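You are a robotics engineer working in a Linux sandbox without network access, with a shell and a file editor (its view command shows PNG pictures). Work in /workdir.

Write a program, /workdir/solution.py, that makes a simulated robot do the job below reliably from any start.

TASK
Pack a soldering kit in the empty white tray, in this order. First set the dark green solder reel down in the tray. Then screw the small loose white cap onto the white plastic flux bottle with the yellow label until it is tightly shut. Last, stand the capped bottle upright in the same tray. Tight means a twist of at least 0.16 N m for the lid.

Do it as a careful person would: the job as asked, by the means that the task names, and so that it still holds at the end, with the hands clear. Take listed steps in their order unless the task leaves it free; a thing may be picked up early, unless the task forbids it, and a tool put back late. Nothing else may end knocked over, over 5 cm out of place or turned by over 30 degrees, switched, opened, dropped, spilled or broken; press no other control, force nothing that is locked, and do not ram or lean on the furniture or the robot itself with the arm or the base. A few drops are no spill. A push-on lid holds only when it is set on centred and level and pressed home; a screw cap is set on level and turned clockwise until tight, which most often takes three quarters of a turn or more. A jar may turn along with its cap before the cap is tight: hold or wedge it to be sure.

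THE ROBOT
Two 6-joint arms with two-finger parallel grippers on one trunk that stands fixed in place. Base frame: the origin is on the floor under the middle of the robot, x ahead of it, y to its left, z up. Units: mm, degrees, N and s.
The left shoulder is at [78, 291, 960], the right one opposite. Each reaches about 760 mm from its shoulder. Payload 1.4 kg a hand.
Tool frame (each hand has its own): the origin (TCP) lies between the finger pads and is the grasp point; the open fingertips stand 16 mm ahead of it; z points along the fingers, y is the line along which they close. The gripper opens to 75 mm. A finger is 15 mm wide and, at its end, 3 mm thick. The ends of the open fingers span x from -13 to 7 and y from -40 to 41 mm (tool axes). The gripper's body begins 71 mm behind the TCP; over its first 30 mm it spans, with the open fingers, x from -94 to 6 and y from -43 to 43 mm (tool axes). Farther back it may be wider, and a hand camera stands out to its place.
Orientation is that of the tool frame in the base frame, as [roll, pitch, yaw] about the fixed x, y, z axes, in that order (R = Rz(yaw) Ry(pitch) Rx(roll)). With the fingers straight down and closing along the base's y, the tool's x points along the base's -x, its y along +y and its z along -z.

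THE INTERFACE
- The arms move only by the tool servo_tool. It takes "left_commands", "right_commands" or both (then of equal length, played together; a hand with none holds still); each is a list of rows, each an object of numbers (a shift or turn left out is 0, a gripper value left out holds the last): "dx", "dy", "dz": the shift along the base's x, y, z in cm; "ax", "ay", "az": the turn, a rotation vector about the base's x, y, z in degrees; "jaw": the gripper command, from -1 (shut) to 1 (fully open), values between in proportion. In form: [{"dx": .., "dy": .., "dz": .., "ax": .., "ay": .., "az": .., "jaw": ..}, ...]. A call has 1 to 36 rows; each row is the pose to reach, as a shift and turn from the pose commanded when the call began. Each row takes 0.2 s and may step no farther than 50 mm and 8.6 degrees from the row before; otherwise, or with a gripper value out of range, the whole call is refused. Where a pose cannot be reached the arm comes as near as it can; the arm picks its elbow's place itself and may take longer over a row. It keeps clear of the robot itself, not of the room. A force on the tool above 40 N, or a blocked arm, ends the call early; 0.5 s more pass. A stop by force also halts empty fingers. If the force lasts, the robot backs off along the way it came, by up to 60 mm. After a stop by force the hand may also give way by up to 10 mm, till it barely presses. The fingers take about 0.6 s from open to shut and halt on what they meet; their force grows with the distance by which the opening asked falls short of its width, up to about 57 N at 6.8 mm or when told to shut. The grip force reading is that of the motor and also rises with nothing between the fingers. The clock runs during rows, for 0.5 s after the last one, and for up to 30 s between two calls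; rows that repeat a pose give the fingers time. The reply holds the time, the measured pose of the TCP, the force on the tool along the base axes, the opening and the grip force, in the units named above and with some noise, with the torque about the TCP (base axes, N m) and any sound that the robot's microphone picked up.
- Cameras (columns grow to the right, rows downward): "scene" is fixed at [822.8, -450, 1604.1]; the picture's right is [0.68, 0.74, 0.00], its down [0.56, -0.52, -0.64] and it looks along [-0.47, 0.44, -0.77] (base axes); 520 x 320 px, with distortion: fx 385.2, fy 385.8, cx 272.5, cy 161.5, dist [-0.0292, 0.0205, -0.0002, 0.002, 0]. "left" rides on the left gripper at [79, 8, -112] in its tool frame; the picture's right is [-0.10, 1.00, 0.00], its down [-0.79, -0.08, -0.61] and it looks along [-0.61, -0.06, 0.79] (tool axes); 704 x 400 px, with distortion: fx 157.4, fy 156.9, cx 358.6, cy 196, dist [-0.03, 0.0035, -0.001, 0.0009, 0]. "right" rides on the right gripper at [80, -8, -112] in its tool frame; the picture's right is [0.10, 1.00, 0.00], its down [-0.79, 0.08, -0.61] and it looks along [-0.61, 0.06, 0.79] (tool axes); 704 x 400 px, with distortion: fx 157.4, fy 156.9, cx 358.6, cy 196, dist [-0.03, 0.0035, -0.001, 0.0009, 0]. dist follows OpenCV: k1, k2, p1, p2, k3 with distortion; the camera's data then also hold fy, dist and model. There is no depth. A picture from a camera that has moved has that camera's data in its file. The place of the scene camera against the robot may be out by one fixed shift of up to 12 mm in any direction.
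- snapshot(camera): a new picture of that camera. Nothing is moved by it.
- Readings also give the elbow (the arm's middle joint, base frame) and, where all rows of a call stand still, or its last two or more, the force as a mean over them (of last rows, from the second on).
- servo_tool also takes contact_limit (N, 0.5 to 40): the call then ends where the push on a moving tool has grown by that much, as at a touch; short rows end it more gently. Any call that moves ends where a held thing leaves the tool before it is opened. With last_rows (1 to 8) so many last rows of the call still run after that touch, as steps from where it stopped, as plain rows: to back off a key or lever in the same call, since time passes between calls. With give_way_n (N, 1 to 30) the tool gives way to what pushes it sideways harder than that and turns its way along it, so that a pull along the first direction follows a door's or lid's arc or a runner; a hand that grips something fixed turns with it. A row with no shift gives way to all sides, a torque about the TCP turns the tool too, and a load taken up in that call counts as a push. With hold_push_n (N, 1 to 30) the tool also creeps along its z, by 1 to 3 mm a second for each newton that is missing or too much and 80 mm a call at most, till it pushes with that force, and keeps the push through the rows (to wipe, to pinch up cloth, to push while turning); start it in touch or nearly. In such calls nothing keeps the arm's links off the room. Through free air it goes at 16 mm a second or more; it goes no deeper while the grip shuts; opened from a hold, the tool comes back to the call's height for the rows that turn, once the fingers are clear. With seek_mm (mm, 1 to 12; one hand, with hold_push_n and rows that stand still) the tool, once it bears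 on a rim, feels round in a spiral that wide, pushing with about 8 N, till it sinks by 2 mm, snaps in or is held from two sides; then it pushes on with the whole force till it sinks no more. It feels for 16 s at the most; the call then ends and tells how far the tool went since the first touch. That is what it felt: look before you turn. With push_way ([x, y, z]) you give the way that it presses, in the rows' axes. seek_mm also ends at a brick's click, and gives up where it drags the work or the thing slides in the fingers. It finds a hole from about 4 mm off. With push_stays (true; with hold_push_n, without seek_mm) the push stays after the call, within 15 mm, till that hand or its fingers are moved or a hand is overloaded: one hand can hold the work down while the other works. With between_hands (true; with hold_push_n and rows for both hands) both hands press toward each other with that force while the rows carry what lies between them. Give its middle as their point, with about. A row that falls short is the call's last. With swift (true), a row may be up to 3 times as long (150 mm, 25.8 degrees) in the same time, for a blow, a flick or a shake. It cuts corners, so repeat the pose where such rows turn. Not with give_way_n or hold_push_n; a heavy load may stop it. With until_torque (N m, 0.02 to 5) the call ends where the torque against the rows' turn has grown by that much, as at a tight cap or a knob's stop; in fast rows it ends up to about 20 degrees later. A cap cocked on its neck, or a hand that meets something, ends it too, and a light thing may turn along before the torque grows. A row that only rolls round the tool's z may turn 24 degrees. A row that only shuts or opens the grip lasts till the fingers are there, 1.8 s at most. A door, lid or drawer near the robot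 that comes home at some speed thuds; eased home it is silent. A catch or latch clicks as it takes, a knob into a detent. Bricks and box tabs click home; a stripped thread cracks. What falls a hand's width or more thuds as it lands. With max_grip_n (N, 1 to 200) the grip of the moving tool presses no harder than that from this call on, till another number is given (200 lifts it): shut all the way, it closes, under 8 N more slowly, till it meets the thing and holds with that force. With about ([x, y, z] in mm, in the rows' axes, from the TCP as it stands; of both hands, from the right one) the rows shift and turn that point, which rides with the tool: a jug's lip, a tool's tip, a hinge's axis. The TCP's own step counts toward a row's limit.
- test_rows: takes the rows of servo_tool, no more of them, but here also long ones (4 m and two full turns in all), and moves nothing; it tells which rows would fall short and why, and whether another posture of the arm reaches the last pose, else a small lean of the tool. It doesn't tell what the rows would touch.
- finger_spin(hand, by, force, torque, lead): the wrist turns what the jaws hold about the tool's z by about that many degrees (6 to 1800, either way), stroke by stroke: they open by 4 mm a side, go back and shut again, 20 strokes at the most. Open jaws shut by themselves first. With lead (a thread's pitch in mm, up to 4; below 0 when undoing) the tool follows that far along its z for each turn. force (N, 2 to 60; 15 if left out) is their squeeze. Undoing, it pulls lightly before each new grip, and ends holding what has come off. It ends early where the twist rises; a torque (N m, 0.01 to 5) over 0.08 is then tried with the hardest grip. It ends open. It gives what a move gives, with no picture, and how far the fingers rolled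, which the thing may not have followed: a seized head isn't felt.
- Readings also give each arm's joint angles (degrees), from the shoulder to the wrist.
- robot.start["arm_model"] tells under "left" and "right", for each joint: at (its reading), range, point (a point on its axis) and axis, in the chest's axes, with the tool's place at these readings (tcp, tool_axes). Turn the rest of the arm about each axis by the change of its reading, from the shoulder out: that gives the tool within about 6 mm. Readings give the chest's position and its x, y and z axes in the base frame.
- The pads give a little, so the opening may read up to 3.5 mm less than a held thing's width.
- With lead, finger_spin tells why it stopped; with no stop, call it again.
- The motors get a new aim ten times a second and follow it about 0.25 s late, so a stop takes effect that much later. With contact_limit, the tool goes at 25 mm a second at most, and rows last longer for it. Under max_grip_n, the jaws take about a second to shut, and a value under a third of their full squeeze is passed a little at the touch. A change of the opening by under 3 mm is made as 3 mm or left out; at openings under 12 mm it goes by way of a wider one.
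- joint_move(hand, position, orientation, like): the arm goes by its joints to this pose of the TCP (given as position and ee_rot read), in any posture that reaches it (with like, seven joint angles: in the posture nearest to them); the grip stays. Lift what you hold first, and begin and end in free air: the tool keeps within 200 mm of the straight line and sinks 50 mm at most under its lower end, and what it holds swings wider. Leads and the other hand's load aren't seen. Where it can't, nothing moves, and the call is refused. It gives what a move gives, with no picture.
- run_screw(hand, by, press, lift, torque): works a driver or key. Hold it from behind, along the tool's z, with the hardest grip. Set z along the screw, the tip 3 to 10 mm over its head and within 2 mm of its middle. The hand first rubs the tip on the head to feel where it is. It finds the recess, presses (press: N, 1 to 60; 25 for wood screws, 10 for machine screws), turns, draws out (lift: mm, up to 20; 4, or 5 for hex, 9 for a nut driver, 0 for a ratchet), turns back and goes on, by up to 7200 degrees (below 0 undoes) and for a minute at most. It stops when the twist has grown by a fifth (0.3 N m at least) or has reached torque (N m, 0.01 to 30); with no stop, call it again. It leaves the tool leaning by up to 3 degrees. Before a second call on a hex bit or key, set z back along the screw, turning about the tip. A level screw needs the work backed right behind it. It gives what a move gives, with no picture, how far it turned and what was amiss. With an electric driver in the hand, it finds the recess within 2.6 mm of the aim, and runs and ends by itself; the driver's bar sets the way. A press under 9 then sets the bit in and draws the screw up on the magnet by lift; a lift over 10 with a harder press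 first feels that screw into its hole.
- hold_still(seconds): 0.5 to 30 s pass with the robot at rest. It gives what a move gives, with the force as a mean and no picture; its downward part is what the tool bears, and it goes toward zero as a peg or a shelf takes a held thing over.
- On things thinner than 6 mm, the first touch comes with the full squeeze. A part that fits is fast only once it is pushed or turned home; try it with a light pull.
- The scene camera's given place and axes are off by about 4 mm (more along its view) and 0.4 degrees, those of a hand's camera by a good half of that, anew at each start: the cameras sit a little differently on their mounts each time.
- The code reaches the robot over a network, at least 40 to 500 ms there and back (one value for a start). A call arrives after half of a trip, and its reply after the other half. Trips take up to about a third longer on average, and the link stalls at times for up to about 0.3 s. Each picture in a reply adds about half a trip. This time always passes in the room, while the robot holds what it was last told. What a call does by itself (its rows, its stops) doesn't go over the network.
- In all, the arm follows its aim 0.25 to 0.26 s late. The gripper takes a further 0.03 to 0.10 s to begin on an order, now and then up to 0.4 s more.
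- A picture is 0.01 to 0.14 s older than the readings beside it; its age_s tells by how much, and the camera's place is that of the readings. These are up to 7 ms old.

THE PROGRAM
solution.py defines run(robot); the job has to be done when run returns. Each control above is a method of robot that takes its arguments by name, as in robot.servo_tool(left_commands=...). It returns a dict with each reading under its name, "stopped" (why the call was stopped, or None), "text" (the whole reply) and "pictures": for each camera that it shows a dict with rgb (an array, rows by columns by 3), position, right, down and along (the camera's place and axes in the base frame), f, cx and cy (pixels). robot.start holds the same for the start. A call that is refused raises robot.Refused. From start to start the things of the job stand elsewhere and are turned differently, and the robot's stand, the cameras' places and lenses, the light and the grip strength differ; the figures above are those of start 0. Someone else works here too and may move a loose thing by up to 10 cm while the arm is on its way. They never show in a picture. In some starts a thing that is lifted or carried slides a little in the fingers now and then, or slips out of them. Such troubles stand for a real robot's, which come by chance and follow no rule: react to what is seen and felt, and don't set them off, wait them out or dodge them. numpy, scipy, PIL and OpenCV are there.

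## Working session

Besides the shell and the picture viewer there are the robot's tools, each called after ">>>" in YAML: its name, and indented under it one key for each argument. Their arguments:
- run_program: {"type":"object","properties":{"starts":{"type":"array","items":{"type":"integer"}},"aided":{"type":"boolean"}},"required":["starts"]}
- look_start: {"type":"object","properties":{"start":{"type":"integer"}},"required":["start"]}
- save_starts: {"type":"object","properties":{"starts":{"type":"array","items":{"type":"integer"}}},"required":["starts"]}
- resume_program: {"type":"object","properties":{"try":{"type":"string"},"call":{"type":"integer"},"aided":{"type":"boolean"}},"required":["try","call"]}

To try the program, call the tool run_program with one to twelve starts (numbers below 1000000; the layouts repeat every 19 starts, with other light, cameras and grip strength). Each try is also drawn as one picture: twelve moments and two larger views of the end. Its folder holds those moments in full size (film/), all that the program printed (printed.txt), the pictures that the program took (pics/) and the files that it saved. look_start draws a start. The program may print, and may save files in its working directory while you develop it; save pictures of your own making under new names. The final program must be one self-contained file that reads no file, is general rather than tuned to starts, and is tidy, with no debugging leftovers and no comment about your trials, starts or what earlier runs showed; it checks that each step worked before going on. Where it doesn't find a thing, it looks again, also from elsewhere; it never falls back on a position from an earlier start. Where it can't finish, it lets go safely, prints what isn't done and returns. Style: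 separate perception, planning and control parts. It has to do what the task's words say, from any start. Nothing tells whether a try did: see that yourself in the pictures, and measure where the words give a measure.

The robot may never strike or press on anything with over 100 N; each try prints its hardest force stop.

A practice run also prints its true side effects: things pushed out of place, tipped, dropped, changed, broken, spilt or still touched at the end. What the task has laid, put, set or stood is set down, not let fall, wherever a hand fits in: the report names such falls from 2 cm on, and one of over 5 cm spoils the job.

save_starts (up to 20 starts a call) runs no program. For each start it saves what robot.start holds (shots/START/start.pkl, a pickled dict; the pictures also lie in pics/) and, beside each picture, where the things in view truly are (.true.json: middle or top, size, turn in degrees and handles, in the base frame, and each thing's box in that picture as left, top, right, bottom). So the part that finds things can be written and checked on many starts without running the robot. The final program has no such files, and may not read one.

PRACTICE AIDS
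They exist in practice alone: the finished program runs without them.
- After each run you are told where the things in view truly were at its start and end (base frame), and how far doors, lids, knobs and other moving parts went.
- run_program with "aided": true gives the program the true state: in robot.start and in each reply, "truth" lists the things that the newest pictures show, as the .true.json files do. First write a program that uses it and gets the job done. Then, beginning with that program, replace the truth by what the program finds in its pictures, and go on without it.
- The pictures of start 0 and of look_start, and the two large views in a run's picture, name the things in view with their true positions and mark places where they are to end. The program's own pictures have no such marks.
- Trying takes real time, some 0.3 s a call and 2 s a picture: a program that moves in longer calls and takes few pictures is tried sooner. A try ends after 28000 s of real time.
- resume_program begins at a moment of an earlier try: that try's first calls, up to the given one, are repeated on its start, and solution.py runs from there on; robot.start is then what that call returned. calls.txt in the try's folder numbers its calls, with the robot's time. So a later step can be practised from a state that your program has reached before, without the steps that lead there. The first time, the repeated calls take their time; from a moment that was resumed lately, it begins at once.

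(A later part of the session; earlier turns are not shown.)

```bash
cd /workdir; cat src/p2_model.py
```

```text
# ======================================================================================
# The arms' geometry, and its calibration from the hand cameras
# ======================================================================================

JOINTS = [0, 1, 3, 4, 5, 6]  # the readings list a seventh joint that doesn't move


def read_pose(reply, side):
    axes = Rotation.from_euler("xyz", reply[f"{side}_ee_rot"], degrees=True).as_matrix()
    return Pose(np.array(reply[f"{side}_position"], float), axes)


class Kinematics:
    def __init__(self, start, side):
        model = start["arm_model"][side]
        chest = Pose(np.array(start["chest position"], float), Rotation.from_matrix(np.transpose(start["chest axes"])).as_matrix())
        self.home = np.array(model["at"], float)[JOINTS]
        self.limits = np.array(model["range"], float)[JOINTS].T
        self.points = chest.outward(np.array(model["point"])[JOINTS])
        self.axes = unit(np.array(model["axis"])[JOINTS]) @ chest.axes.T
        self.tool = chest * Pose(np.array(model["tcp"], float), Rotation.from_matrix(np.transpose(model["tool_axes"])).as_matrix())
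        self.base = self.points[0]

    def chain(self, joints):
        """The tool's pose, and the Jacobian of its place and orientation."""
        link, axes, points = Pose(np.zeros(3)), [], []
        for rotation, point, axis in zip(turn(self.axes * (joints - self.home)[:, None]), self.points, self.axes):
            axes.append(link.axes @ axis)
            points.append(link.outward(point))
            link = link * Pose(point - rotation @ point, rotation)
        tool = link * self.tool
        return tool, np.hstack([np.radians(np.cross(axes, tool.at - np.array(points))), axes]).T

    def forward(self, joints):
        return self.chain(joints)[0]

    def inverse(self, pose, seed):
        """The joint angles for a pose, ignoring their limits; None if it is out of reach."""
        joints = np.array(seed, float)
        for _ in range(20):
            tool, jacobian = self.chain(joints)
            error = np.r_[pose.at - tool.at, turn_vector(pose.axes @ tool.axes.T)]
            if np.abs(error).max() < 0.01:
                return joints
            step = np.linalg.solve(jacobian.T @ jacobian + 1e-3 * np.eye(6), jacobian.T @ error)
            joints += step * min(1.0, 25.0 / np.abs(step).max())
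            joints[2] = max(joints[2], 18.0)  # keeps the elbow up
        return None

    def slack(self, joints):
        """How far the joint nearest to its limit is from it."""
        return float(np.min([joints - self.limits[0], self.limits[1] - joints]))


class Calibration:
    """A Kalman filter for the offsets of an arm's joint readings and of its camera's mount.

    The room's edges give the camera's orientation; things that stand on the bench give its place.
    """

    def __init__(self, kinematics, mount):
        self.kinematics, self.mount = kinematics, mount
        self.state = np.zeros(9)
        self.spread = np.diag([2.0] * 6 + [1.5] * 3) ** 2
        self.landmarks = {}

    @property
    def offsets(self):
        return self.state[:6]

    @property
    def true_mount(self):
        return self.mount.shifted(self.state[6:9])

    def camera(self, joints):
        """The camera's pose at these readings, and its Jacobian by the state."""
        tool, jacobian = self.kinematics.chain(joints + self.offsets)
        camera = tool * self.true_mount
        slopes = np.zeros((6, len(self.state)))
        slopes[:, :6] = jacobian
        slopes[:3, :6] += np.radians(np.cross(jacobian[3:].T, camera.at - tool.at)).T
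        slopes[:3, 6:9] = tool.axes
        return camera, slopes

    def doubt(self, joints):
        """Standard errors of the camera's place and orientation."""
        slopes = self.camera(joints)[1]
        return np.sqrt(np.diag(slopes @ self.spread @ slopes.T))

    def _update(self, error, slopes, noise):
        total = np.linalg.inv(slopes @ self.spread @ slopes.T + noise)
        if error @ total @ error > 25:
            return False
        gain = self.spread @ slopes.T @ total
        self.state = self.state + gain @ error
        self.spread = self.spread - gain @ slopes @ self.spread
        return True

    def drift(self):
        """The offsets change a little with posture and load."""
        self.spread[:6, :6] += 0.08 ** 2 * np.eye(6)

    def add_orientation(self, joints, axes, spread):
        camera, slopes = self.camera(joints)
        return self._update(turn_vector(axes @ camera.axes.T), slopes[3:], 4 * spread + 0.2 ** 2 * np.eye(3))

    def add_grip(self, aside):
        """Takes in how far aside in the tool's frame a thing was seen that lies midway between the fingers."""
        self._update(np.array([-aside]), np.eye(len(self.state))[7:8], np.array([[0.3 ** 2]]))

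    def add_landmark(self, joints, name, from_camera, spread, height):
        """Takes in where a thing whose foot is at a known height was seen, relative to the camera. Returns its place."""
        if name not in self.landmarks:
            self.landmarks[name] = len(self.state)
            self.state = np.append(self.state, [0.0, 0.0])
            self.spread = np.pad(self.spread, (0, 2))
            self.forget(name)
        k = self.landmarks[name]
        noise = 2 * spread + np.eye(3) * (1.0 + (0.004 * np.linalg.norm(from_camera)) ** 2)
        for _ in range(2):
            camera, slopes = self.camera(joints)
            slopes[:2, k:k + 2] = -np.eye(2)
            if self._update(np.append(self.state[k:k + 2], height) - camera.at - from_camera, slopes[:3], noise):
                return np.append(self.state[k:k + 2], height)
            self.forget(name)
        return None

    def forget(self, name):
        """For a thing that has been moved."""
        if name in self.landmarks:
            k = self.landmarks[name]
            self.spread[k:k + 2, :] = self.spread[:, k:k + 2] = 0.0
            self.spread[k:k + 2, k:k + 2] = 1000.0 ** 2 * np.eye(2)


def walls_between(tray, a, b):
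    """The corners of those walls of the tray that have one of two points on either side."""
    corners, ends = box(*np.outer(TRAY_HALF, (-1, 1)), (0.0, TRAY.height)), tray.inward([a, b])
    return [tray.outward(corners[side * corners[:, axis] > 0]) for axis, side in product((0, 1), (-1, 1))
            if np.prod(side * ends[:, axis] - TRAY_HALF[axis]) < 0]


class Tracker:
    """Keeps the places of the things up to date from the three cameras."""

    def __init__(self, robot, arms):
        self.robot, self.arms = robot, arms
        self.kinds = [TRAY, BOTTLE, REEL, CAP]
        self.places = {}

    def floor(self, at):
        tray = self.places.get(TRAY)
        return BENCH_Z + TRAY_FLOOR * bool(tray and np.all(np.abs(tray.inward(at)[:2]) < TRAY_HALF))

    def note(self, kind, at=None):
        """Records that the robot has stood a thing somewhere, or else that its place is not known."""
        self.places.pop(kind, None)
        if at is not None:
            self.places[kind] = Pose(np.append(at[:2], self.floor(at)))
        for arm in self.arms:
            arm.calibration.forget(kind)

    def view(self, arm=None, picture=None):
        """A new picture from a hand or else from the scene camera, with the camera's true pose."""
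        camera = arm.side if arm else "scene"
        view = View(picture or self.robot.snapshot(camera=camera)["pictures"][camera])
        if arm:
            arm.read_camera(view.pose)
            arm.calibration.drift()
            view.pose = arm.calibration.camera(arm.joints)[0]
        view = view.without(each.pose.outward(part) for each in self.arms for part in hand_parts(each.opening))
        found = room_turn(view, min(9.0, 1.0 + 3 * arm.calibration.doubt(arm.joints)[3:].max()) if arm else 1.0)
        if found:
            axes = turn(found[0]) @ view.pose.axes
            if not arm:
                view.pose = Pose(view.pose.at, axes)
            elif arm.calibration.add_orientation(arm.joints, axes, found[1]):
                view.pose = Pose(arm.calibration.camera(arm.joints)[0].at, axes)
        return view

    def _unobstructed(self, view, kind):
        """The view without the things that may cover this one."""
        others = [(other, place) for other, place in self.places.items() if other not in (kind, TRAY)]
        others += [(arm.load.kind, arm.pose * arm.load.pose) for arm in self.arms if arm.load]
        walls = []
        if kind in self.places and kind is not TRAY:
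            at = self.places[kind].at
            others = [(other, place) for other, place in others if place.at[2] > BENCH_Z + 10
                      or level_distance(view.pose.at, place.at) < level_distance(view.pose.at, at)]
            walls = walls_between(self.places[TRAY], view.pose.at, at) if TRAY in self.places else []
        return view.without([place.outward(body(other)) for other, place in others] + walls)

    def update(self, view, kind, arm=None):
        """Finds a thing where it was, or else near there. Returns whether the view shows it."""
        doubt = arm.calibration.doubt(arm.joints)[:3] if arm else np.array([6.0, 6.0, 6.0])
        view, known = self._unobstructed(view, kind), self.places.get(kind)
        sighting = known and sight(view, kind, known, 5 + 1.5 * doubt[:2].max(), 1.5 + doubt[2])
        if not sighting:
            found = [s for s in search(view, kind, 2 + doubt[2]) if not known or level_distance(s.pose.at, known.at) < 140]
            if not found:
                return False
            sighting = found[0]
            known = sighting.pose
        at = sighting.pose.at
        floor = BENCH_Z if kind is TRAY else self.floor(at)
        expected, spread = np.append(known.at[:2], floor), np.diag([200.0, 200.0, 2.0 + doubt[2] ** 2])
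        noise = 8 * sighting.spread + 4 * np.eye(3) if kind is TRAY else sighting.spread
        if arm:
            expected = arm.calibration.add_landmark(arm.joints, kind, at - view.pose.at, noise, floor)
            if expected is None:
                return False
            top = view.pose.inward(at + kind.height * UP)
            at, spread = arm.calibration.camera(arm.joints)[0].outward(top) - kind.height * UP, np.diag([4.0, 4.0, 2.0])
        at = expected + spread @ np.linalg.solve(spread + noise, at - expected)
        self.places[kind] = Pose(np.append(at[:2], floor), sighting.pose.axes)
        return True

    @staticmethod
    def update_load(view, arm):
        """Finds how a thing lies in the hand that holds it. Returns whether the view shows it."""
        load, tool = arm.load, view.pose * arm.calibration.true_mount.inverse()
        expected = tool * load.pose
        sighting = sight(view, load.kind, expected, 3.0, 0.1 if load.kind is CAP else 1.0)
        if not sighting or np.linalg.norm(sighting.pose.at - expected.at) > 3.0:
            slid = sight(view, load.kind, expected, 8.0, 3.0, [tool.axes[:, 1]])
            if slid and slid.support > (sighting.support if sighting else 0.6):
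                sighting = slid
        if sighting is None:
            return False
        load.pose = tool.inverse() * sighting.pose
        if load.kind is CAP:
            before = arm.calibration.true_mount
            arm.calibration.add_grip(load.pose.at[1])
            load.pose = arm.calibration.true_mount * before.inverse() * load.pose
        return True

    @staticmethod
    def load_rests_at(arm, height):
        """Corrects the load's distance from the camera, now that a touch has told the height of its foot."""
        foot = arm.pose.outward(arm.load.pose.at)
        ray = foot + arm.load.kind.height / 2 * UP - arm.calibration.camera(arm.joints)[0].at
        arm.load.pose = Pose(arm.pose.inward(foot + ray * (height - foot[2]) / ray[2]), arm.load.pose.axes)

    def look(self, arm=None, picture=None):
        """Takes a picture and learns from it all that it shows. Returns the kinds that were seen."""
        view = self.view(arm, picture)
        held = [each.load.kind for each in self.arms if each.load]
        seen = [arm.load.kind] if arm and arm.load and self.update_load(view, arm) else []
        if seen:
            view.pose = Pose(arm.calibration.camera(arm.joints)[0].at, view.pose.axes)
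        return seen + [kind for kind in self.kinds if kind not in held and self.update(view, kind, arm)]
```

```bash
cd /workdir; cat src/p3_planning.py src/p4_control.py
```

```text
# ======================================================================================
# Planning
# ======================================================================================

STROKE = (85.0, -35.0)  # a screwing stroke, as headings of the left hand from its arm's own
LAST_TWIST = (30.0, -30.0)  # the tightening stroke, as headings from that of the holding hand
BY_CAP = (0, CAP_SEAT + CAP.grips[0][1])  # the grip on the capped bottle by its cap
CAP_HOVER = 20.0  # the cap over the bottle's mouth, when it is lined up
HOLD_LIFT = 30.0  # raised so far, the bottle has room for both hands
HOLD_TILT, HOLD_HEIGHT, HOLD_SHORT, HOLD_RUN = 77.0, 57.0, 4.0, 55.0


@dataclass
class Load:
    """A thing in a hand, with its pose in the tool's frame and the place where it was taken up."""
    kind: Kind
    pose: Pose
    origin: np.ndarray

    @property
    def tilt(self):
        """The tilt of the hand at which the thing is upright."""
        return float(np.degrees(np.arctan2(-self.pose.axes[0, 2], -self.pose.axes[2, 2])))

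    def hand_for(self, at, azimuth):
        """The pose of the hand that holds the thing upright with its foot at a place."""
        pose = hand_pose(at, azimuth, self.tilt)
        return pose.shifted(-pose.axes @ self.pose.at)


def hand_pose(at, azimuth, tilt):
    """Fingers closing level, tilted from straight down toward an azimuth."""
    return Pose(np.array(at, float), turn(azimuth * UP) @ turn([0, -tilt, 0]) @ np.diag([-1.0, 1.0, -1.0]))


def azimuth_of(pose):
    return heading(np.cross(pose.axes[:, 1], UP))


def grip_on(kind, tilt, height, at):
    """A thing as it lies in the hand when gripped so."""
    return Load(kind, hand_pose(height * UP, 0, tilt).inverse(), at)


def between(start, goal, step, turn_step=6.0):
    """Poses along the straight way from start to goal, without start."""
    shift, vector = goal.at - start.at, turn_vector(goal.axes @ start.axes.T)
    count = int(max(1, np.ceil(np.linalg.norm(shift) / step), np.ceil(np.linalg.norm(vector) / turn_step)))
    return [Pose(start.at + share * shift, turn(share * vector) @ start.axes) for share in np.arange(1, count + 1) / count]


def hand_points(opening, load=None):
    """Points all over the hand, its camera and its load, in the tool's frame."""
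    camera = [box((74, 102), (-20, 20), (-107, -135)), np.array([[-14, 0, -120], [74, 0, -120]])]
    wrist = [box((-140, -14), (-30, 30), (-136, -200))]
    shares = np.linspace(0, 1, 6)[:, None]
    points = [a + shares * (b - a) for part in hand_parts(opening) + camera + wrist for a, b in combinations(part, 2)]
    return np.unique(np.vstack(points + ([load.pose.outward(body(load.kind))] if load else [])), axis=0)


class Obstacles:
    """What a hand has to keep clear of: the things on the bench, and the other hand."""

    def __init__(self, places, leave_out=(), other_arm=None):
        self.places = {kind: place for kind, place in places.items() if kind not in leave_out}
        self.hand = other_arm and cKDTree(other_arm.pose.outward(hand_points(other_arm.opening, other_arm.load)))

    def gap(self, points):
        gaps = [100.0]
        for kind, place in self.places.items():
            local = place.inward(points)
            if kind is TRAY:
                beside = np.abs(np.max(np.abs(local[:, :2]) - TRAY_HALF, axis=1) + TRAY_WALL / 2) - TRAY_WALL / 2
            else:
                narrow = kind in (BOTTLE, CAPPED) and local[:, 2] > BOTTLE_BODY[-1][1]
                beside = np.hypot(local[:, 0], local[:, 1]) - np.where(narrow, CAP.radius, kind.radius)
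            gaps.append(np.maximum(beside, local[:, 2] - kind.height).min())
        if self.hand:
            gaps.append(self.hand.query(points, distance_upper_bound=60.0)[0].min() - 5.0)
        return float(min(gaps))

    def room(self, points):
        """Like gap, but also to the bench and to the equipment at its back."""
        equipment = np.maximum(EQUIPMENT_X - points[:, 0], points[:, 2] - EQUIPMENT_Z)
        return min(self.gap(points), points[:, 2].min() - BENCH_Z, equipment.min())


def route(arm, goal, obstacles):
    """True joint angles along a way to a pose that keeps clear of everything."""
    kinematics, points = arm.kinematics, hand_points(arm.opening, arm.load)
    start, end = arm.true_joints, arm.solve(goal)
    if end is None:
        raise Setback(f"the {arm.side} hand can't reach its goal")
    ends = [(pose.at, obstacles.room(pose.outward(points))) for pose in (arm.pose, goal)]

    def clear(joints):
        pose = kinematics.forward(joints)
        need = min(25.0, *(room + 0.2 * np.linalg.norm(pose.at - at) for at, room in ends)) - 3.0
        return obstacles.room(pose.outward(points)) > need

    detours = np.random.default_rng(0).normal([0, -12, 0, 0, 0, 0], [8, 10, 14, 14, 5, 10], (150, 6))
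    detours = detours[np.argsort(np.linalg.norm(detours * [1, 1, 0.7, 0.4, 0.3, 0.2], axis=1))]
    low, high = kinematics.limits + arm.calibration.offsets + [[4.0], [-4.0]]
    ways = ([np.clip(joints + detour, low, high) for joints in stations]
            for detour in detours for stations in ([(start + end) / 2], [start], [end], [start, end]))
    for vias in chain([[]], ways):
        corners = [start, *vias, end]
        path = [joints for a, b in zip(corners, corners[1:])
                for joints in np.linspace(a, b, 2 + int(np.abs((b - a) / [3, 3, 3, 5, 5, 5]).max()))[1:]]
        if all(clear(joints) for joints in path):
            return path
    raise Setback(f"no clear way for the {arm.side} hand")


def hover_rise(load):
    """How far over its grip the hand has its fingertips clear of the thing's top."""
    return load.kind.height + 14.0 + FINGER_AHEAD - (load.hand_for(np.zeros(3), 0.0).at[2])


def grip_azimuth(arm, load, at, obstacles, slack=2.5):
    """The best heading of the hand for taking a thing at a place or leaving it there; None if there is none."""
    options, points = [], hand_points(JAW_OPEN if load.kind is not CAP else 50.0)
    for swing in (0, 20, -20, 40, -40, 60, -60, 80, -80, 100, -100):
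        pose = load.hand_for(at, arm.heading_to(at) + swing)
        gap = obstacles.gap(pose.outward(points))
        if gap > 7.0:
            options.append((abs(swing) / 5 - min(gap, 25.0), swing, pose))
    for _, swing, pose in sorted(options, key=lambda option: option[0]):
        if all(arm.reaches(pose.shifted(rise * UP), slack) for rise in (0.0, hover_rise(load))):
            return arm.heading_to(at) + swing
    return None


def plan_transfer(arms, kind, spots, places):
    """The arm and the grip with which a thing can be taken to one of the spots; None if there is none."""
    at, obstacles = places[kind].at, Obstacles(places, [kind])
    for arm in sorted(arms, key=lambda each: level_distance(each.kinematics.base, at)):
        for tilt, height in kind.grips:
            load = grip_on(kind, tilt, height, at)
            azimuth = grip_azimuth(arm, load, at, obstacles)
            if azimuth is not None and any(grip_azimuth(arm, load, spot, obstacles, 4.0) is not None for spot in spots):
                return arm, load, azimuth
    return None


def carry_height(arm, goal, obstacles):
    """The lowest rise over its goal at which a load gets there upright and clear of everything."""
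    points = hand_points(arm.opening, arm.load)
    for rise in (20.0, 45.0, 65.0, 150.0):
        end = goal.shifted(rise * UP)
        path = between(arm.pose.shifted((end.at[2] - arm.pose.at[2]) * UP), end, 15.0)
        gaps = [obstacles.gap(pose.outward(points)) for pose in path]
        if min(gaps) > 10.0 and all(arm.reaches(pose, 1.0) for pose in path[::4]):
            return rise
    raise Setback(f"no clear way for the {arm.load.kind.name}")


def tray_spots(kind, places):
    """Places for a thing in the tray, best first. The reel leaves the half on the bottle's side free."""
    tray = places[TRAY]
    if kind is REEL:
        spots = tray.outward([[x, y, TRAY_FLOOR] for x in (0, -15, 15) for y in (-48, 48)])
        return sorted(spots[:2], key=lambda spot: spot[1]) + list(spots[2:])
    spots = tray.outward(box(np.linspace(-30, 30, 5), np.linspace(-60, 60, 13), (TRAY_FLOOR,)))
    obstacles = Obstacles(places, [kind])
    gaps = np.array([obstacles.gap(spot + body(kind)) for spot in spots])
    return [spots[k] for k in np.argsort(-gaps)[:6] if gaps[k] > 8.0]


def bench_spots(kind, near, places, edge):
    """Free places on the bench for a thing, those nearest to a point first."""
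    spots = box(np.arange(edge + 50.0, EQUIPMENT_X - 60.0, 10.0), np.arange(-400.0, 401.0, 10.0), (BENCH_Z,))
    free = np.ones(len(spots), bool)
    for other, place in places.items():
        if other is TRAY:
            free &= np.max(np.abs(place.inward(spots)[:, :2]) - TRAY_HALF, axis=1) > kind.radius + 25.0
        elif other is not kind:
            free &= np.linalg.norm(spots - place.at, axis=1) > kind.radius + other.radius + 45.0
    return sorted(spots[free], key=lambda spot: level_distance(spot, near))


def hold_pose(bottle, azimuth, back=0.0):
    """The holding hand at the body of a bottle whose foot is at a place, or drawn back from there."""
    return hand_pose(bottle + HOLD_HEIGHT * UP - (HOLD_SHORT + back) * turn(azimuth * UP)[:, 0], azimuth, HOLD_TILT)


def plan_capping(left, right, at, places, slack):
    """The heading of the holding hand, if a bottle that stands at a place can be capped there; else None."""
    cap, own = grip_on(CAP, *CAP.grips[0], at), left.heading_to(at)
    screwing = [(CAP_SEAT, own + swing) for swing in (*STROKE, 0.0)] + [(BOTTLE.height + CAP_HOVER, own + STROKE[0])]
    if not all(left.reaches(cap.hand_for(at + height * UP, azimuth), slack) for height, azimuth in screwing):
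        return None
    obstacles, points = Obstacles(places, [BOTTLE, CAPPED, CAP]), hand_points(JAW_OPEN)
    raised = at + HOLD_LIFT * UP
    for swing in (0, -12, 12, -24, -36, -48):
        azimuth = right.heading_to(at) + swing
        holding = [hold_pose(raised, azimuth, back) for back in (0.0, HOLD_RUN / 2, HOLD_RUN)]
        twisting = [cap.hand_for(raised + CAP_SEAT * UP, azimuth + twist) for twist in LAST_TWIST]
        if (all(obstacles.gap(pose.outward(points)) > 8.0 + 2 * slack and right.reaches(pose, slack) for pose in holding)
                and all(left.reaches(pose, slack) for pose in twisting)):
            return azimuth
    return None


# ======================================================================================
# Control
# ======================================================================================

STICTION = np.array([0.15, 0.75, 0.45, 0.25, 0.25, 0.25])  # by how much each joint trails its command
STIFFNESS = np.array([80.0, 80.0, 80.0, 10.0, 10.0, 10.0])  # N m per radian
ROWS_PER_CALL = 36


class Arm:
    """Moves one hand by true poses: makes up for the joints' offsets, sag and stiction."""

    def __init__(self, robot, side):
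        self.robot, self.side = robot, side
        self.kinematics = Kinematics(robot.start, side)
        mount = read_pose(robot.start, side).inverse() * View(robot.start["pictures"][side]).pose
        self.calibration = Calibration(self.kinematics, mount)
        self.sag = self.unloaded = np.zeros(6)
        self.push, self.planned = 0.0, None
        self.load, self.load_width = None, 0.0
        self.read(robot.start)
        self.aim = self.joints.copy()

    def read(self, reply):
        self.joints = np.array(reply[f"{self.side}_joint angles"], float)[JOINTS]
        self._refine(read_pose(reply, self.side))
        self.opening = reply[f"{self.side}_grip_width"]
        self.twist = reply[f"{self.side}_moment"][2]
        self.reply = reply

    def read_camera(self, camera):
        self._refine(camera * self.calibration.mount.inverse())

    def _refine(self, tool):
        """Takes the joint angles from a reading of the tool's pose, which is the finer one."""
        joints = self.kinematics.inverse(tool, self.joints)
        if joints is not None and np.abs(joints - self.joints).max() < 2.0:
            self.joints = joints

    @property
    def true_joints(self):
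        return self.joints + self.calibration.offsets

    @property
    def pose(self):
        return self.kinematics.forward(self.true_joints)

    def heading_to(self, at):
        return heading(at - self.kinematics.base)

    def solve(self, pose):
        return self.kinematics.inverse(pose, [self.heading_to(pose.at), 40.0, 85.0, 30.0, 90.0, 0.0])

    def reaches(self, pose, slack):
        joints = self.solve(pose)
        return joints is not None and self.kinematics.slack(joints - self.calibration.offsets) > slack

    def _send(self, aims, opening=None, **options):
        origin, rows = self.kinematics.forward(self.aim), []
        for aim in aims:
            pose = self.kinematics.forward(aim)
            values = np.r_[(pose.at - origin.at) / 10, turn_vector(pose.axes @ origin.axes.T)]
            rows.append(dict(zip(("dx", "dy", "dz", "ax", "ay", "az"), np.round(values, 4).tolist())))
            if opening is not None:
                rows[-1]["jaw"] = 2 * opening / JAW_OPEN - 1
        self.read(self.robot.servo_tool(**{f"{self.side}_commands": rows}, **options))
        self.aim = aims[-1]
        if self.reply["stopped"] or "out of reach" in self.reply["text"]:
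            self.aim, self.push = self.joints + self.sag, 0.0
            raise Setback(f"the {self.side} arm was stopped: {self.reply['stopped'] or 'out of reach'}")

    def flex(self, true_joints, push):
        """How far the joints give when the load presses down with this force; below 0, the hand bears that weight."""
        tool, jacobian = self.kinematics.chain(true_joints)
        lever = tool.axes @ self.load.pose.outward(self.load.kind.height / 2 * UP) if self.load else np.zeros(3)
        levers = np.degrees(jacobian[2]) + np.cross(jacobian[3:].T, lever)[:, 2]
        return np.degrees(-push * levers / 1000 / STIFFNESS)

    @property
    def trail(self):
        """By how much the joints are behind their command, beyond what is accounted for."""
        return self.aim - self.sag - self.flex(self.true_joints, self.push) - self.joints

    def run(self, path, push=None):
        """Runs through true joint angles, one set to a row, while the downward push goes over to the given one."""
        push = self.push if push is None else push
        joints, lead = self.planned if self.push > 0 else (self.joints, np.clip(self.trail, -STICTION, STICTION))
        aims, last = [], self.aim
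        for true_joints, force in zip(path, np.linspace(self.push, push, len(path) + 1)[1:]):
            following = true_joints - self.calibration.offsets
            lead = np.clip(lead + 12 * STICTION * (following - joints), -STICTION, STICTION)
            joints = following
            aim = np.clip(joints + self.sag + lead + self.flex(true_joints, force), *self.kinematics.limits)
            rows = len(between(self.kinematics.forward(last), self.kinematics.forward(aim), 42.0, 7.5))
            aims += list(np.linspace(last, aim, rows + 1)[1:])
            last = aim
        self.push, self.planned = push, (joints, lead)
        for first in range(0, len(aims), ROWS_PER_CALL):
            self._send(aims[first:first + ROWS_PER_CALL])
        if self.load and self.opening < self.load_width - 6.0:
            raise Setback(f"the {self.load.kind.name} has slipped out of the {self.side} hand")

    def follow(self, poses, push=None):
        path = [self.true_joints]
        for pose in poses:
            path.append(self.kinematics.inverse(pose, path[-1]))
            if path[-1] is None:
                raise Setback(f"the {self.side} hand can't reach its goal")
        self.run(path[1:], push)

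    def move(self, goal, step=20.0):
        self.follow(between(self.pose, goal, step))

    def settle(self, goal, tolerance=1.2, step=20.0):
        """Moves to a pose in free air and corrects till it is within tolerance."""
        for _ in range(5):
            miss = max(np.linalg.norm(goal.at - self.pose.at), 2 * np.linalg.norm(turn_vector(goal.axes @ self.pose.axes.T)))
            if miss < tolerance:
                return
            self.move(goal, step)
            self.sag = self.sag + 0.7 * (self.trail - np.clip(self.trail, -STICTION, STICTION))
        if np.linalg.norm(goal.at - self.pose.at) > 4.0 + tolerance:
            raise Setback(f"something is in the way of the {self.side} hand")

    def lift(self, rise):
        """Takes the load's weight, and raises it."""
        goal, self.unloaded = self.pose.shifted(rise * UP), self.sag
        self.follow(between(self.pose, self.pose.shifted(2.0 * UP), 0.7), -self.load.kind.weight)
        self.settle(goal, 3.0, 5.0)

    def lower(self, goal):
        """Brings the load down to where it stands on something, and hands its weight over."""
        self.move(goal, 3.0)
        self.sag = self.unloaded
        self.follow([goal] * 4, 2.0)
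        self.follow([self.pose] * 2, 0.0)

    def open(self, opening=JAW_OPEN):
        self.load, self.push = None, 0.0
        self._send([self.aim] * 3, opening)

    def close_on(self, kind):
        """Grips, and checks that what is between the fingers is as wide as a thing of this kind."""
        self._send([self.aim] * 3, 0.0, max_grip_n=kind.squeeze)
        self.load_width = self.opening
        if not -5.0 < self.opening - 2 * kind.radius < 3.0:
            raise Setback(f"the {self.side} hand has missed the {kind.name}")
```

```bash
cd /workdir; cat src/p5_task.py; cat dev/trace.py
```

```text
# ======================================================================================
# The task
# ======================================================================================

ATTEMPTS = 2
CAP_OPENING = 44.0  # the fingers around the cap
SCREW_PUSH = 10.0  # presses the cap into the thread and keeps the bottle from turning along
TIGHT = 0.3  # N m that both hands have to feel; well over the 0.16 asked for, as the readings are rough


class Packer:
    def __init__(self, robot):
        self.robot = robot
        self.arms = self.left, self.right = Arm(robot, "left"), Arm(robot, "right")
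        self.tracker = Tracker(robot, self.arms)
        self.places = self.tracker.places
        self.edge = None

    # ---- Getting about and looking ---------------------------------------------------

    def other(self, arm):
        return self.right if arm is self.left else self.left

    def travel(self, arm, goal):
        arm.run(route(arm, goal, Obstacles(self.places, other_arm=self.other(arm))))

    def lookouts(self, arm):
        """Poses from which a hand overlooks its half of the bench. It waits at the last one."""
        side = 1 if arm is self.left else -1
        return [hand_pose([x, side * y, z], side * azimuth, tilt)
                for x, y, z, azimuth, tilt in ((400, 200, 970, -5, 35), (350, 350, 960, -40, 10), (270, 380, 1000, 0, 0))]

    def park(self, arm):
        if level_distance(arm.pose.at, self.lookouts(arm)[-1].at) > 30.0:
            self.travel(arm, self.lookouts(arm)[-1])

    def survey(self):
        """Finds the things, and lets both arms learn their joints' offsets on the way."""
        pictures = self.robot.start["pictures"]
        self.edge = front_edge(self.tracker.view(None, pictures["scene"]))
        self.tracker.look(None, pictures["scene"])
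        for arm in self.arms:
            self.tracker.look(arm, pictures[arm.side])
        for arm in self.arms:
            for pose in self.lookouts(arm):
                self.travel(arm, pose)
                self.tracker.look(arm)

    def find(self, *kinds):
        """Looks from more and more places till the places of these things are known."""
        lookouts = [(None, None)] + [(arm, pose) for arm in self.arms for pose in self.lookouts(arm)]
        for arm, pose in lookouts:
            if all(kind in self.places for kind in kinds):
                break
            if arm:
                self.travel(arm, pose)
            self.tracker.look(arm)
        for kind in kinds:
            if kind not in self.places:
                raise Setback(f"the {kind.name} is nowhere to be seen")

    def locate(self, arm, kind):
        """A thing's place as the hand's camera sees it now."""
        if kind not in self.tracker.look(arm):
            self.tracker.note(kind)
            raise Setback(f"the {kind.name} is no longer where it was")
        return self.places[kind].at

    # ---- Taking and leaving things ---------------------------------------------------

    def take(self, kind, plan):
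        """Grips a thing where it stands. plan gives the arm, the grip and the heading for it."""
        for _ in range(4):
            choice = plan()
            if choice is None:
                raise Setback(f"no hand can get at the {kind.name}")
            arm, load, azimuth = choice
            self.park(self.other(arm))
            arm.open(CAP_OPENING if kind is CAP else JAW_OPEN)
            rise = hover_rise(load)
            self.travel(arm, load.hand_for(load.origin + rise * UP, azimuth))
            at = self.locate(arm, kind)
            if level_distance(at, load.origin) < 15.0:
                break
        else:
            raise Setback(f"the {kind.name} keeps moving")
        for rise in (rise - 8.0, 0.0):
            arm.settle(load.hand_for(at + rise * UP, azimuth), step=12.0)
            aimed, at = at, self.locate(arm, kind)
            if level_distance(at, aimed) > 6.0:
                raise Setback(f"the {kind.name} is no longer where it was")
        arm.settle(load.hand_for(at, azimuth), 2.0)
        arm.close_on(kind)
        arm.load = Load(kind, arm.pose.inverse() * Pose(at), at)
        arm.load.pose.at[1] = 0.0
        self.tracker.note(kind)
        return arm

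    def leave(self, arm, spots):
        """Carries the load to the first place that suits among those that spots gives, and sets it down."""
        kind, at = arm.load.kind, None
        arm.lift(15.0)
        for _ in range(4):
            self.tracker.look(arm)
            obstacles = Obstacles(self.places, other_arm=self.other(arm))
            options = ((spot, grip_azimuth(arm, arm.load, spot, obstacles)) for spot in spots())
            previous, (at, azimuth) = at, next((option for option in options if option[1] is not None), (None, None))
            if at is None:
                raise Setback(f"there is no place for the {kind.name}")
            if previous is not None and level_distance(at, previous) < 12.0:
                break
            goal = arm.load.hand_for(at, azimuth)
            end = goal.shifted(carry_height(arm, goal, obstacles) * UP)
            arm.settle(arm.pose.shifted((end.at[2] - arm.pose.at[2]) * UP), 4.0, 12.0)
            arm.move(end, 15.0)
        else:
            raise Setback(f"the place for the {kind.name} keeps moving")
        arm.settle(arm.load.hand_for(at + 12.0 * UP, azimuth), 2.0, 10.0)
        self.tracker.look(arm)
        arm.lower(arm.load.hand_for(at, azimuth))
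        self.let_go(arm)

    def let_go(self, arm):
        load = arm.load
        self.tracker.note(load.kind, arm.pose.outward(load.pose.at))
        by_cap = arm.opening < CAP_OPENING
        arm.open(CAP_OPENING if by_cap else JAW_OPEN)
        arm.move(arm.pose.shifted(hover_rise(load) * UP), 12.0)

    def transfer(self, kind, spots):
        arm = self.take(kind, lambda: plan_transfer(self.arms, kind, spots(), self.places))
        self.leave(arm, spots)
        self.locate(arm, kind)

    def pack(self, kind):
        """Stands a thing in the tray."""
        self.find(kind, TRAY)
        self.transfer(kind, lambda: tray_spots(kind, self.places))
        if self.places[kind].at[2] <= BENCH_Z:
            raise Setback(f"the {kind.name} stands beside the tray")

    # ---- Capping the bottle ----------------------------------------------------------

    def make_capping_room(self, bottle):
        """Moves the bottle, if it can't be capped where it stands."""
        if plan_capping(self.left, self.right, self.places[bottle].at, self.places, 1.5) is not None:
            return
        spots = bench_spots(bottle, self.places[bottle].at, self.places, self.edge)
        spots = (spot for spot in spots if level_distance(spot, self.left.kinematics.base) < 450.0)
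        spot = next((spot for spot in spots if plan_capping(self.left, self.right, spot, self.places, 4.5) is not None), None)
        if spot is None:
            raise Setback("there is no place to cap the bottle")
        self.transfer(bottle, lambda: [spot])

    def take_cap(self):
        def plan():
            load = grip_on(CAP, *CAP.grips[0], self.places[CAP].at)
            azimuth = grip_azimuth(self.left, load, load.origin, Obstacles(self.places, [CAP]))
            return None if azimuth is None else (self.left, load, azimuth)

        if plan() is None:
            spots = bench_spots(CAP, self.left.kinematics.base + [380.0, -50.0, 0.0], self.places, self.edge)[:5]
            self.transfer(CAP, lambda: spots)
        self.take(CAP, plan)

    def seat_cap(self):
        """Lines the held cap up over the neck and sets it on."""
        arm = self.left
        self.tracker.look(arm)
        arm.lift(20.0)
        for _ in range(4):
            aimed = self.places[BOTTLE].at
            azimuth = arm.heading_to(aimed) + STROKE[0]
            self.travel(arm, arm.load.hand_for(aimed + (BOTTLE.height + CAP_HOVER) * UP, azimuth))
            at = self.locate(arm, BOTTLE)
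            if level_distance(at, aimed) < 12.0:
                break
            if plan_capping(self.left, self.right, at, self.places, 1.5) is None:
                raise Setback("the bottle has been moved out of reach")
        else:
            raise Setback("the bottle keeps moving")
        arm.settle(arm.load.hand_for(at + (BOTTLE.height + 12.0) * UP, azimuth), 2.5)
        at, lag = self.locate(arm, BOTTLE), np.zeros(3)
        aside = np.cross(UP, turn(arm.heading_to(at) * UP)[:, 0])
        for _ in range(10):
            rim = arm.load.hand_for(at + lag + BOTTLE.height * UP, azimuth)
            corners = [arm.pose, arm.pose.shifted((rim.at[2] + 10.0 - arm.pose.at[2]) * UP),
                       rim.shifted(16.0 * UP + 5.0 * aside), rim.shifted(9.0 * UP), rim.shifted(-4.0 * UP)]
            arm.follow([pose for a, b, step in zip(corners, corners[1:], (4, 3, 2, 1.2)) for pose in between(a, b, step)])
            lag, touch = (rim.at - arm.pose.at) * [1, 1, 0], arm.pose
            at = self.locate(arm, BOTTLE)
            arm.follow(between(arm.pose, arm.pose.shifted(-8.0 * UP), 1.5))
            if arm.pose.at[2] < arm.load.hand_for(at + (CAP_SEAT + 5.0) * UP, azimuth).at[2]:
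                arm.load = Load(CAPPED, arm.load.pose * Pose(-CAP_SEAT * UP), at)
                return
            self.tracker.load_rests_at(arm, at[2] + BOTTLE.height)
        raise Setback("the cap won't go onto the neck")

    def screw(self):
        """One clockwise stroke with the bottle standing on the bench."""
        arm = self.left
        at = arm.load.origin
        poses = [arm.load.hand_for(at, arm.heading_to(at) + swing) for swing in np.linspace(*STROKE, 25)]
        arm.follow([poses[0]] * 3, SCREW_PUSH)
        arm.follow(poses)
        arm.follow([poses[-1]] * 4, 0.0)

    def grip_cap(self, azimuth):
        """Takes a new grip on the cap that sits on the bottle."""
        arm = self.left
        at = self.places[CAPPED].at
        load = grip_on(CAPPED, *BY_CAP, at)
        if np.linalg.norm(arm.pose.at - load.hand_for(at, azimuth).at) > 8.0:
            arm.open(CAP_OPENING)
            self.travel(arm, load.hand_for(at + hover_rise(load) * UP, azimuth))
            at = self.locate(arm, CAPPED)
        arm.settle(load.hand_for(at, azimuth), 2.0, 12.0)
        at = self.locate(arm, CAPPED)
        arm.settle(load.hand_for(at, azimuth))
        arm.close_on(CAP)
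        arm.load = Load(CAPPED, arm.pose.inverse() * Pose(at), at)
        arm.load.pose.at[1] = 0.0
        self.tracker.note(CAPPED)

    def release_cap(self):
        arm = self.left
        self.tracker.note(CAPPED, arm.pose.outward(arm.load.pose.at + CAP_SEAT * arm.load.pose.axes[:, 2]))
        arm.open(CAP_OPENING)

    def tighten(self):
        """Lifts the bottle by its cap, holds its body with the other hand and twists. Returns whether it is tight."""
        left, right = self.arms
        azimuth = plan_capping(left, right, self.places[CAPPED].at, self.places, 0.5)
        if azimuth is None:
            raise Setback("there is no room for the holding hand")
        self.grip_cap(azimuth + LAST_TWIST[0])
        at = left.load.origin
        raised = at + HOLD_LIFT * UP
        right.open()
        self.travel(right, hold_pose(raised, azimuth, HOLD_RUN))
        left.lift(HOLD_LIFT)
        for back in (HOLD_RUN / 2, 0.0):
            sighting = sight(self.tracker.view(right), CAPPED, Pose(raised), 15.0, 4.0)
            if sighting is None:
                raise Setback("the bottle hasn't come up with its cap")
            raised = sighting.pose.at
            right.settle(hold_pose(raised, azimuth, back), 1.5, 10.0)
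        right.close_on(CAPPED)

        left.read(right.reply)
        axis, tight = left.pose, False
        right_rest, left_rest = right.twist, left.twist
        centre = axis.outward(left.load.pose.at + CAP_SEAT * left.load.pose.axes[:, 2])
        for done in np.arange(0.0, LAST_TWIST[0] - LAST_TWIST[1], 6.0):
            left.follow([axis.turned(-(done + step) * UP, centre) for step in (2.0, 4.0, 6.0, 6.0)])
            right.read(left.reply)
            tight = min(left.twist - left_rest - 0.1, right_rest - right.twist) > TIGHT
            if tight:
                break
        left.move(left.pose)
        right.open()
        right.move(hold_pose(raised, azimuth, HOLD_RUN))
        left.lower(left.load.hand_for(at, azimuth_of(left.pose)))
        self.release_cap()
        return tight

    def cap_bottle(self):
        if BOTTLE in self.tracker.kinds:
            self.find(BOTTLE, CAP, TRAY)
            self.make_capping_room(BOTTLE)
            self.take_cap()
            self.seat_cap()
            self.tracker.kinds = [TRAY, CAPPED, REEL]
            self.tracker.note(BOTTLE)
            self.screw()
            self.release_cap()
        else:
            self.find(CAPPED, TRAY)
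            self.make_capping_room(CAPPED)
        for _ in range(3):
            self.grip_cap(self.left.heading_to(self.places[CAPPED].at) + STROKE[0])
            self.screw()
            self.release_cap()
            if self.tighten():
                self.left.move(self.left.pose.shifted(28.0 * UP), 10.0)
                self.park(self.left)
                return
        raise Setback("the cap doesn't get tight")

    # ---- The whole job ---------------------------------------------------------------

    def recover(self):
        for arm in self.arms:
            arm.open()
            arm.move(arm.pose.shifted(40.0 * UP))
        for arm in self.arms:
            self.park(arm)
        self.tracker.look()

    def work(self):
        """Does the steps in their order. Returns those that aren't done."""
        steps = [("set the reel down in the tray", lambda: self.pack(REEL)),
                 ("screw the cap tightly onto the bottle", self.cap_bottle),
                 ("stand the capped bottle in the tray", lambda: self.pack(CAPPED))]
        self.survey()
        for number, (name, step) in enumerate(steps):
            for _ in range(ATTEMPTS):
                try:
                    step()
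                    break
                except Setback as setback:
                    print(f"While trying to {name}: {setback}.")
                    self.recover()
            else:
                return [name for name, _ in steps[number:]]
        for arm in self.arms:
            self.park(arm)
        return []


def run(robot):
    undone = Packer(robot).work()
    print("Not done: " + "; ".join(undone) + "." if undone else "The kit is packed.")

# ---------------- development tracing ----------------
import pickle, sys, traceback, time
np.set_printoptions(suppress=True, precision=1, linewidth=200)
NAMES={'tray':'parts tray','reel':'solder reel','cap':'lid','bottle':'flux bottle','capped bottle':'flux bottle'}
DEV=dict(truth={},views=[],clock=0,depth=0,last={})
STOP_AT_SETBACK=False
def say(*a): print(f"{DEV['clock']:6.1f}",' '*DEV['depth'],*a)
def true_foot(name):
    t=DEV['truth'].get(NAMES[name])
    if t: return np.array([t['centre'][0],t['centre'][1],t['foot_top_z'][0]])
class Spy:
    def __init__(s,r): s.r=r; s.start=r.start; s.Refused=r.Refused; s.n=0; s.eat(r.start)
    def eat(s,rep):
        DEV['clock']=rep.get('clock',DEV['clock'])
        for t in rep.get('truth',[]) or []:
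            n=t['name']
            if n in NAMES.values():
                DEV['truth'][n]=t; o=DEV['last'].get(n)
                if o is None or np.linalg.norm(np.subtract(o['centre'],t['centre']))>4 or abs(o['tilt']-t['tilt'])>3:
                    if o is not None and not any(a.load and (NAMES[a.load.kind.name]==n or a.load.kind is CAPPED and n=='lid') for a in P.arms): say(f'   * call {s.n}',n,t['centre'],'tilt',t['tilt'],'yaw',t['yaw'])
                    DEV['last'][n]=t
        txt=[l for l in rep.get('text','').split('\n') if l and not l.startswith(('left_','right_','chest','clock','left joints','right joints'))]
        if txt and 'left_position' in rep and s.n: say(f'   ! call {s.n}',txt)
    def __getattr__(s,k):
        def f(**kw):
            s.n+=1; rep=getattr(s.r,k)(**kw); s.eat(rep); DEV['n']=s.n; return rep
        return f
def wrap(cls,name,show=None):
    f=getattr(cls,name)
    def g(self,*a,**k):
        say(name,*[getattr(x,'name',getattr(x,'side',None)) or (x.at if isinstance(x,Pose) else x if isinstance(x,(np.ndarray,float)) else '') for x in a],f"[{DEV.get('n')}]"); DEV['depth']+=1
        try: r=f(self,*a,**k)
        finally: DEV['depth']-=1
        if show: show(self,a,r)
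        return r
    setattr(cls,name,g)
for n in [n for n in vars(Packer) if not n.startswith('_') and n not in('other','lookouts','locate','work','park','find')]: wrap(Packer,n)
wrap(Arm,'close_on',lambda s,a,r:say('  width',s.opening,'sag',s.sag))
_view=Tracker.view
def view(self,arm=None,picture=None):
    v=_view(self,arm,picture)
    DEV['views'].append(dict(n=DEV.get('n',0),cam=arm.side if arm else 'scene',png=cv2.imencode('.png',v.rgb)[1],pose=(v.pose.at,v.pose.axes),focal=v.focal,centre=v.centre,lens=v.lens,truth=dict(DEV['truth']),
        hands=[(a.side,a.pose.at,a.pose.axes,a.opening,a.load and (a.load.kind.name,a.load.pose.at.copy(),a.load.pose.axes)) for a in self.arms],places={k.name:(p.at,p.axes) for k,p in self.places.items()},kinds=[k.name for k in self.kinds],doubt=arm.calibration.doubt(arm.joints) if arm else None))
    return v
Tracker.view=view
_look=Tracker.look
def look(self,arm=None,picture=None):
    seen=_look(self,arm,picture); o=[]
    for k in seen:
        t=true_foot(k.name); p=(arm.pose*arm.load.pose).at if arm and arm.load and arm.load.kind is k else self.places[k].at
        o.append(f"{k.name}{np.round(p-t,1) if t is not None else np.round(p)}")
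    say('look',len(DEV['views'])-1,arm.side if arm else 'scene',*o,(f'| load {arm.load.pose.at} tilt {arm.load.tilt:.1f} sag {arm.sag}' if arm and arm.load else ''))
    return seen
Tracker.look=look
_follow=Arm.follow
def follow(self,poses,push=None):
    _follow(self,poses,push); T=DEV['truth']; push=self.push>0
    if self.load and self.load.kind in (CAP,CAPPED) and self.side=='left' and self.pose.at[2]>870 and (push or P.right.opening<60 or self.load.kind is CAP and self.pose.at[2]<900) and 'lid' in T:
        say('   cap',self.pose.at-poses[-1].at,'az',round(azimuth_of(self.pose)),'rel',(T['lid']['yaw']-T['flux bottle']['yaw'])%360,np.subtract(T['lid']['centre'],T['flux bottle']['centre']),'Mz',self.twist,self.reply['right_moment'][2])
    elif self.load and self.load.kind in (CAP,CAPPED) and self.side=='left' and self.pose.at[2]>870 and (push or P.right.opening<60):
        say('   cap',self.pose.at-poses[-1].at,'az',round(azimuth_of(self.pose)),'Mz',self.twist,self.reply['right_moment'][2])
Arm.follow=follow
_send=Arm._send
def send(self,*a,**k):
    j0,a0=self.joints.copy(),self.aim.copy()
    try: _send(self,*a,**k)
    finally:
        DEV.setdefault('moves',[]).append(dict(side=self.side,j0=j0,a0=a0,aims=np.array(a[0]),j1=self.joints.copy(),flex=self.flex(self.true_joints,self.push),push=self.push,sag=self.sag.copy(),load=self.load and self.load.kind.name,n=DEV['n'],at=self.pose.at))
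        t=self.load and DEV['truth'].get(NAMES[self.load.kind.name])
        if t:
            p=self.pose.inward(t['centre']); o=DEV.get('inhand')
            if o is None or o[0] is not self.load or np.linalg.norm(p-o[1])>2.5 or abs(t['tilt']-o[2])>3:
                say(f"   # call {DEV['n']} in hand",p,'tilt',t['tilt'],'believed',self.load.pose.outward(self.load.kind.height/2*UP),'z',t['foot_top_z'][0],'w',self.opening); DEV['inhand']=(self.load,p,t['tilt'])
        if not self.load and self is P.left: pass
Arm._send=send
_init=Packer.__init__
def init(self,robot):
    global P; P=self; _init(self,robot)
Packer.__init__=init
_run=run
def run(robot):
    try: _run(Spy(robot))
    except Exception: traceback.print_exc(file=sys.stdout)
    finally:
        pickle.dump(DEV['views'],open('views.pkl','wb')); pickle.dump(DEV.get('moves'),open('moves.pkl','wb'))
        say('edge',P.edge,'offsets',P.left.calibration.state[:9],P.right.calibration.state[:9],'cpu',round(time.process_time()))
```

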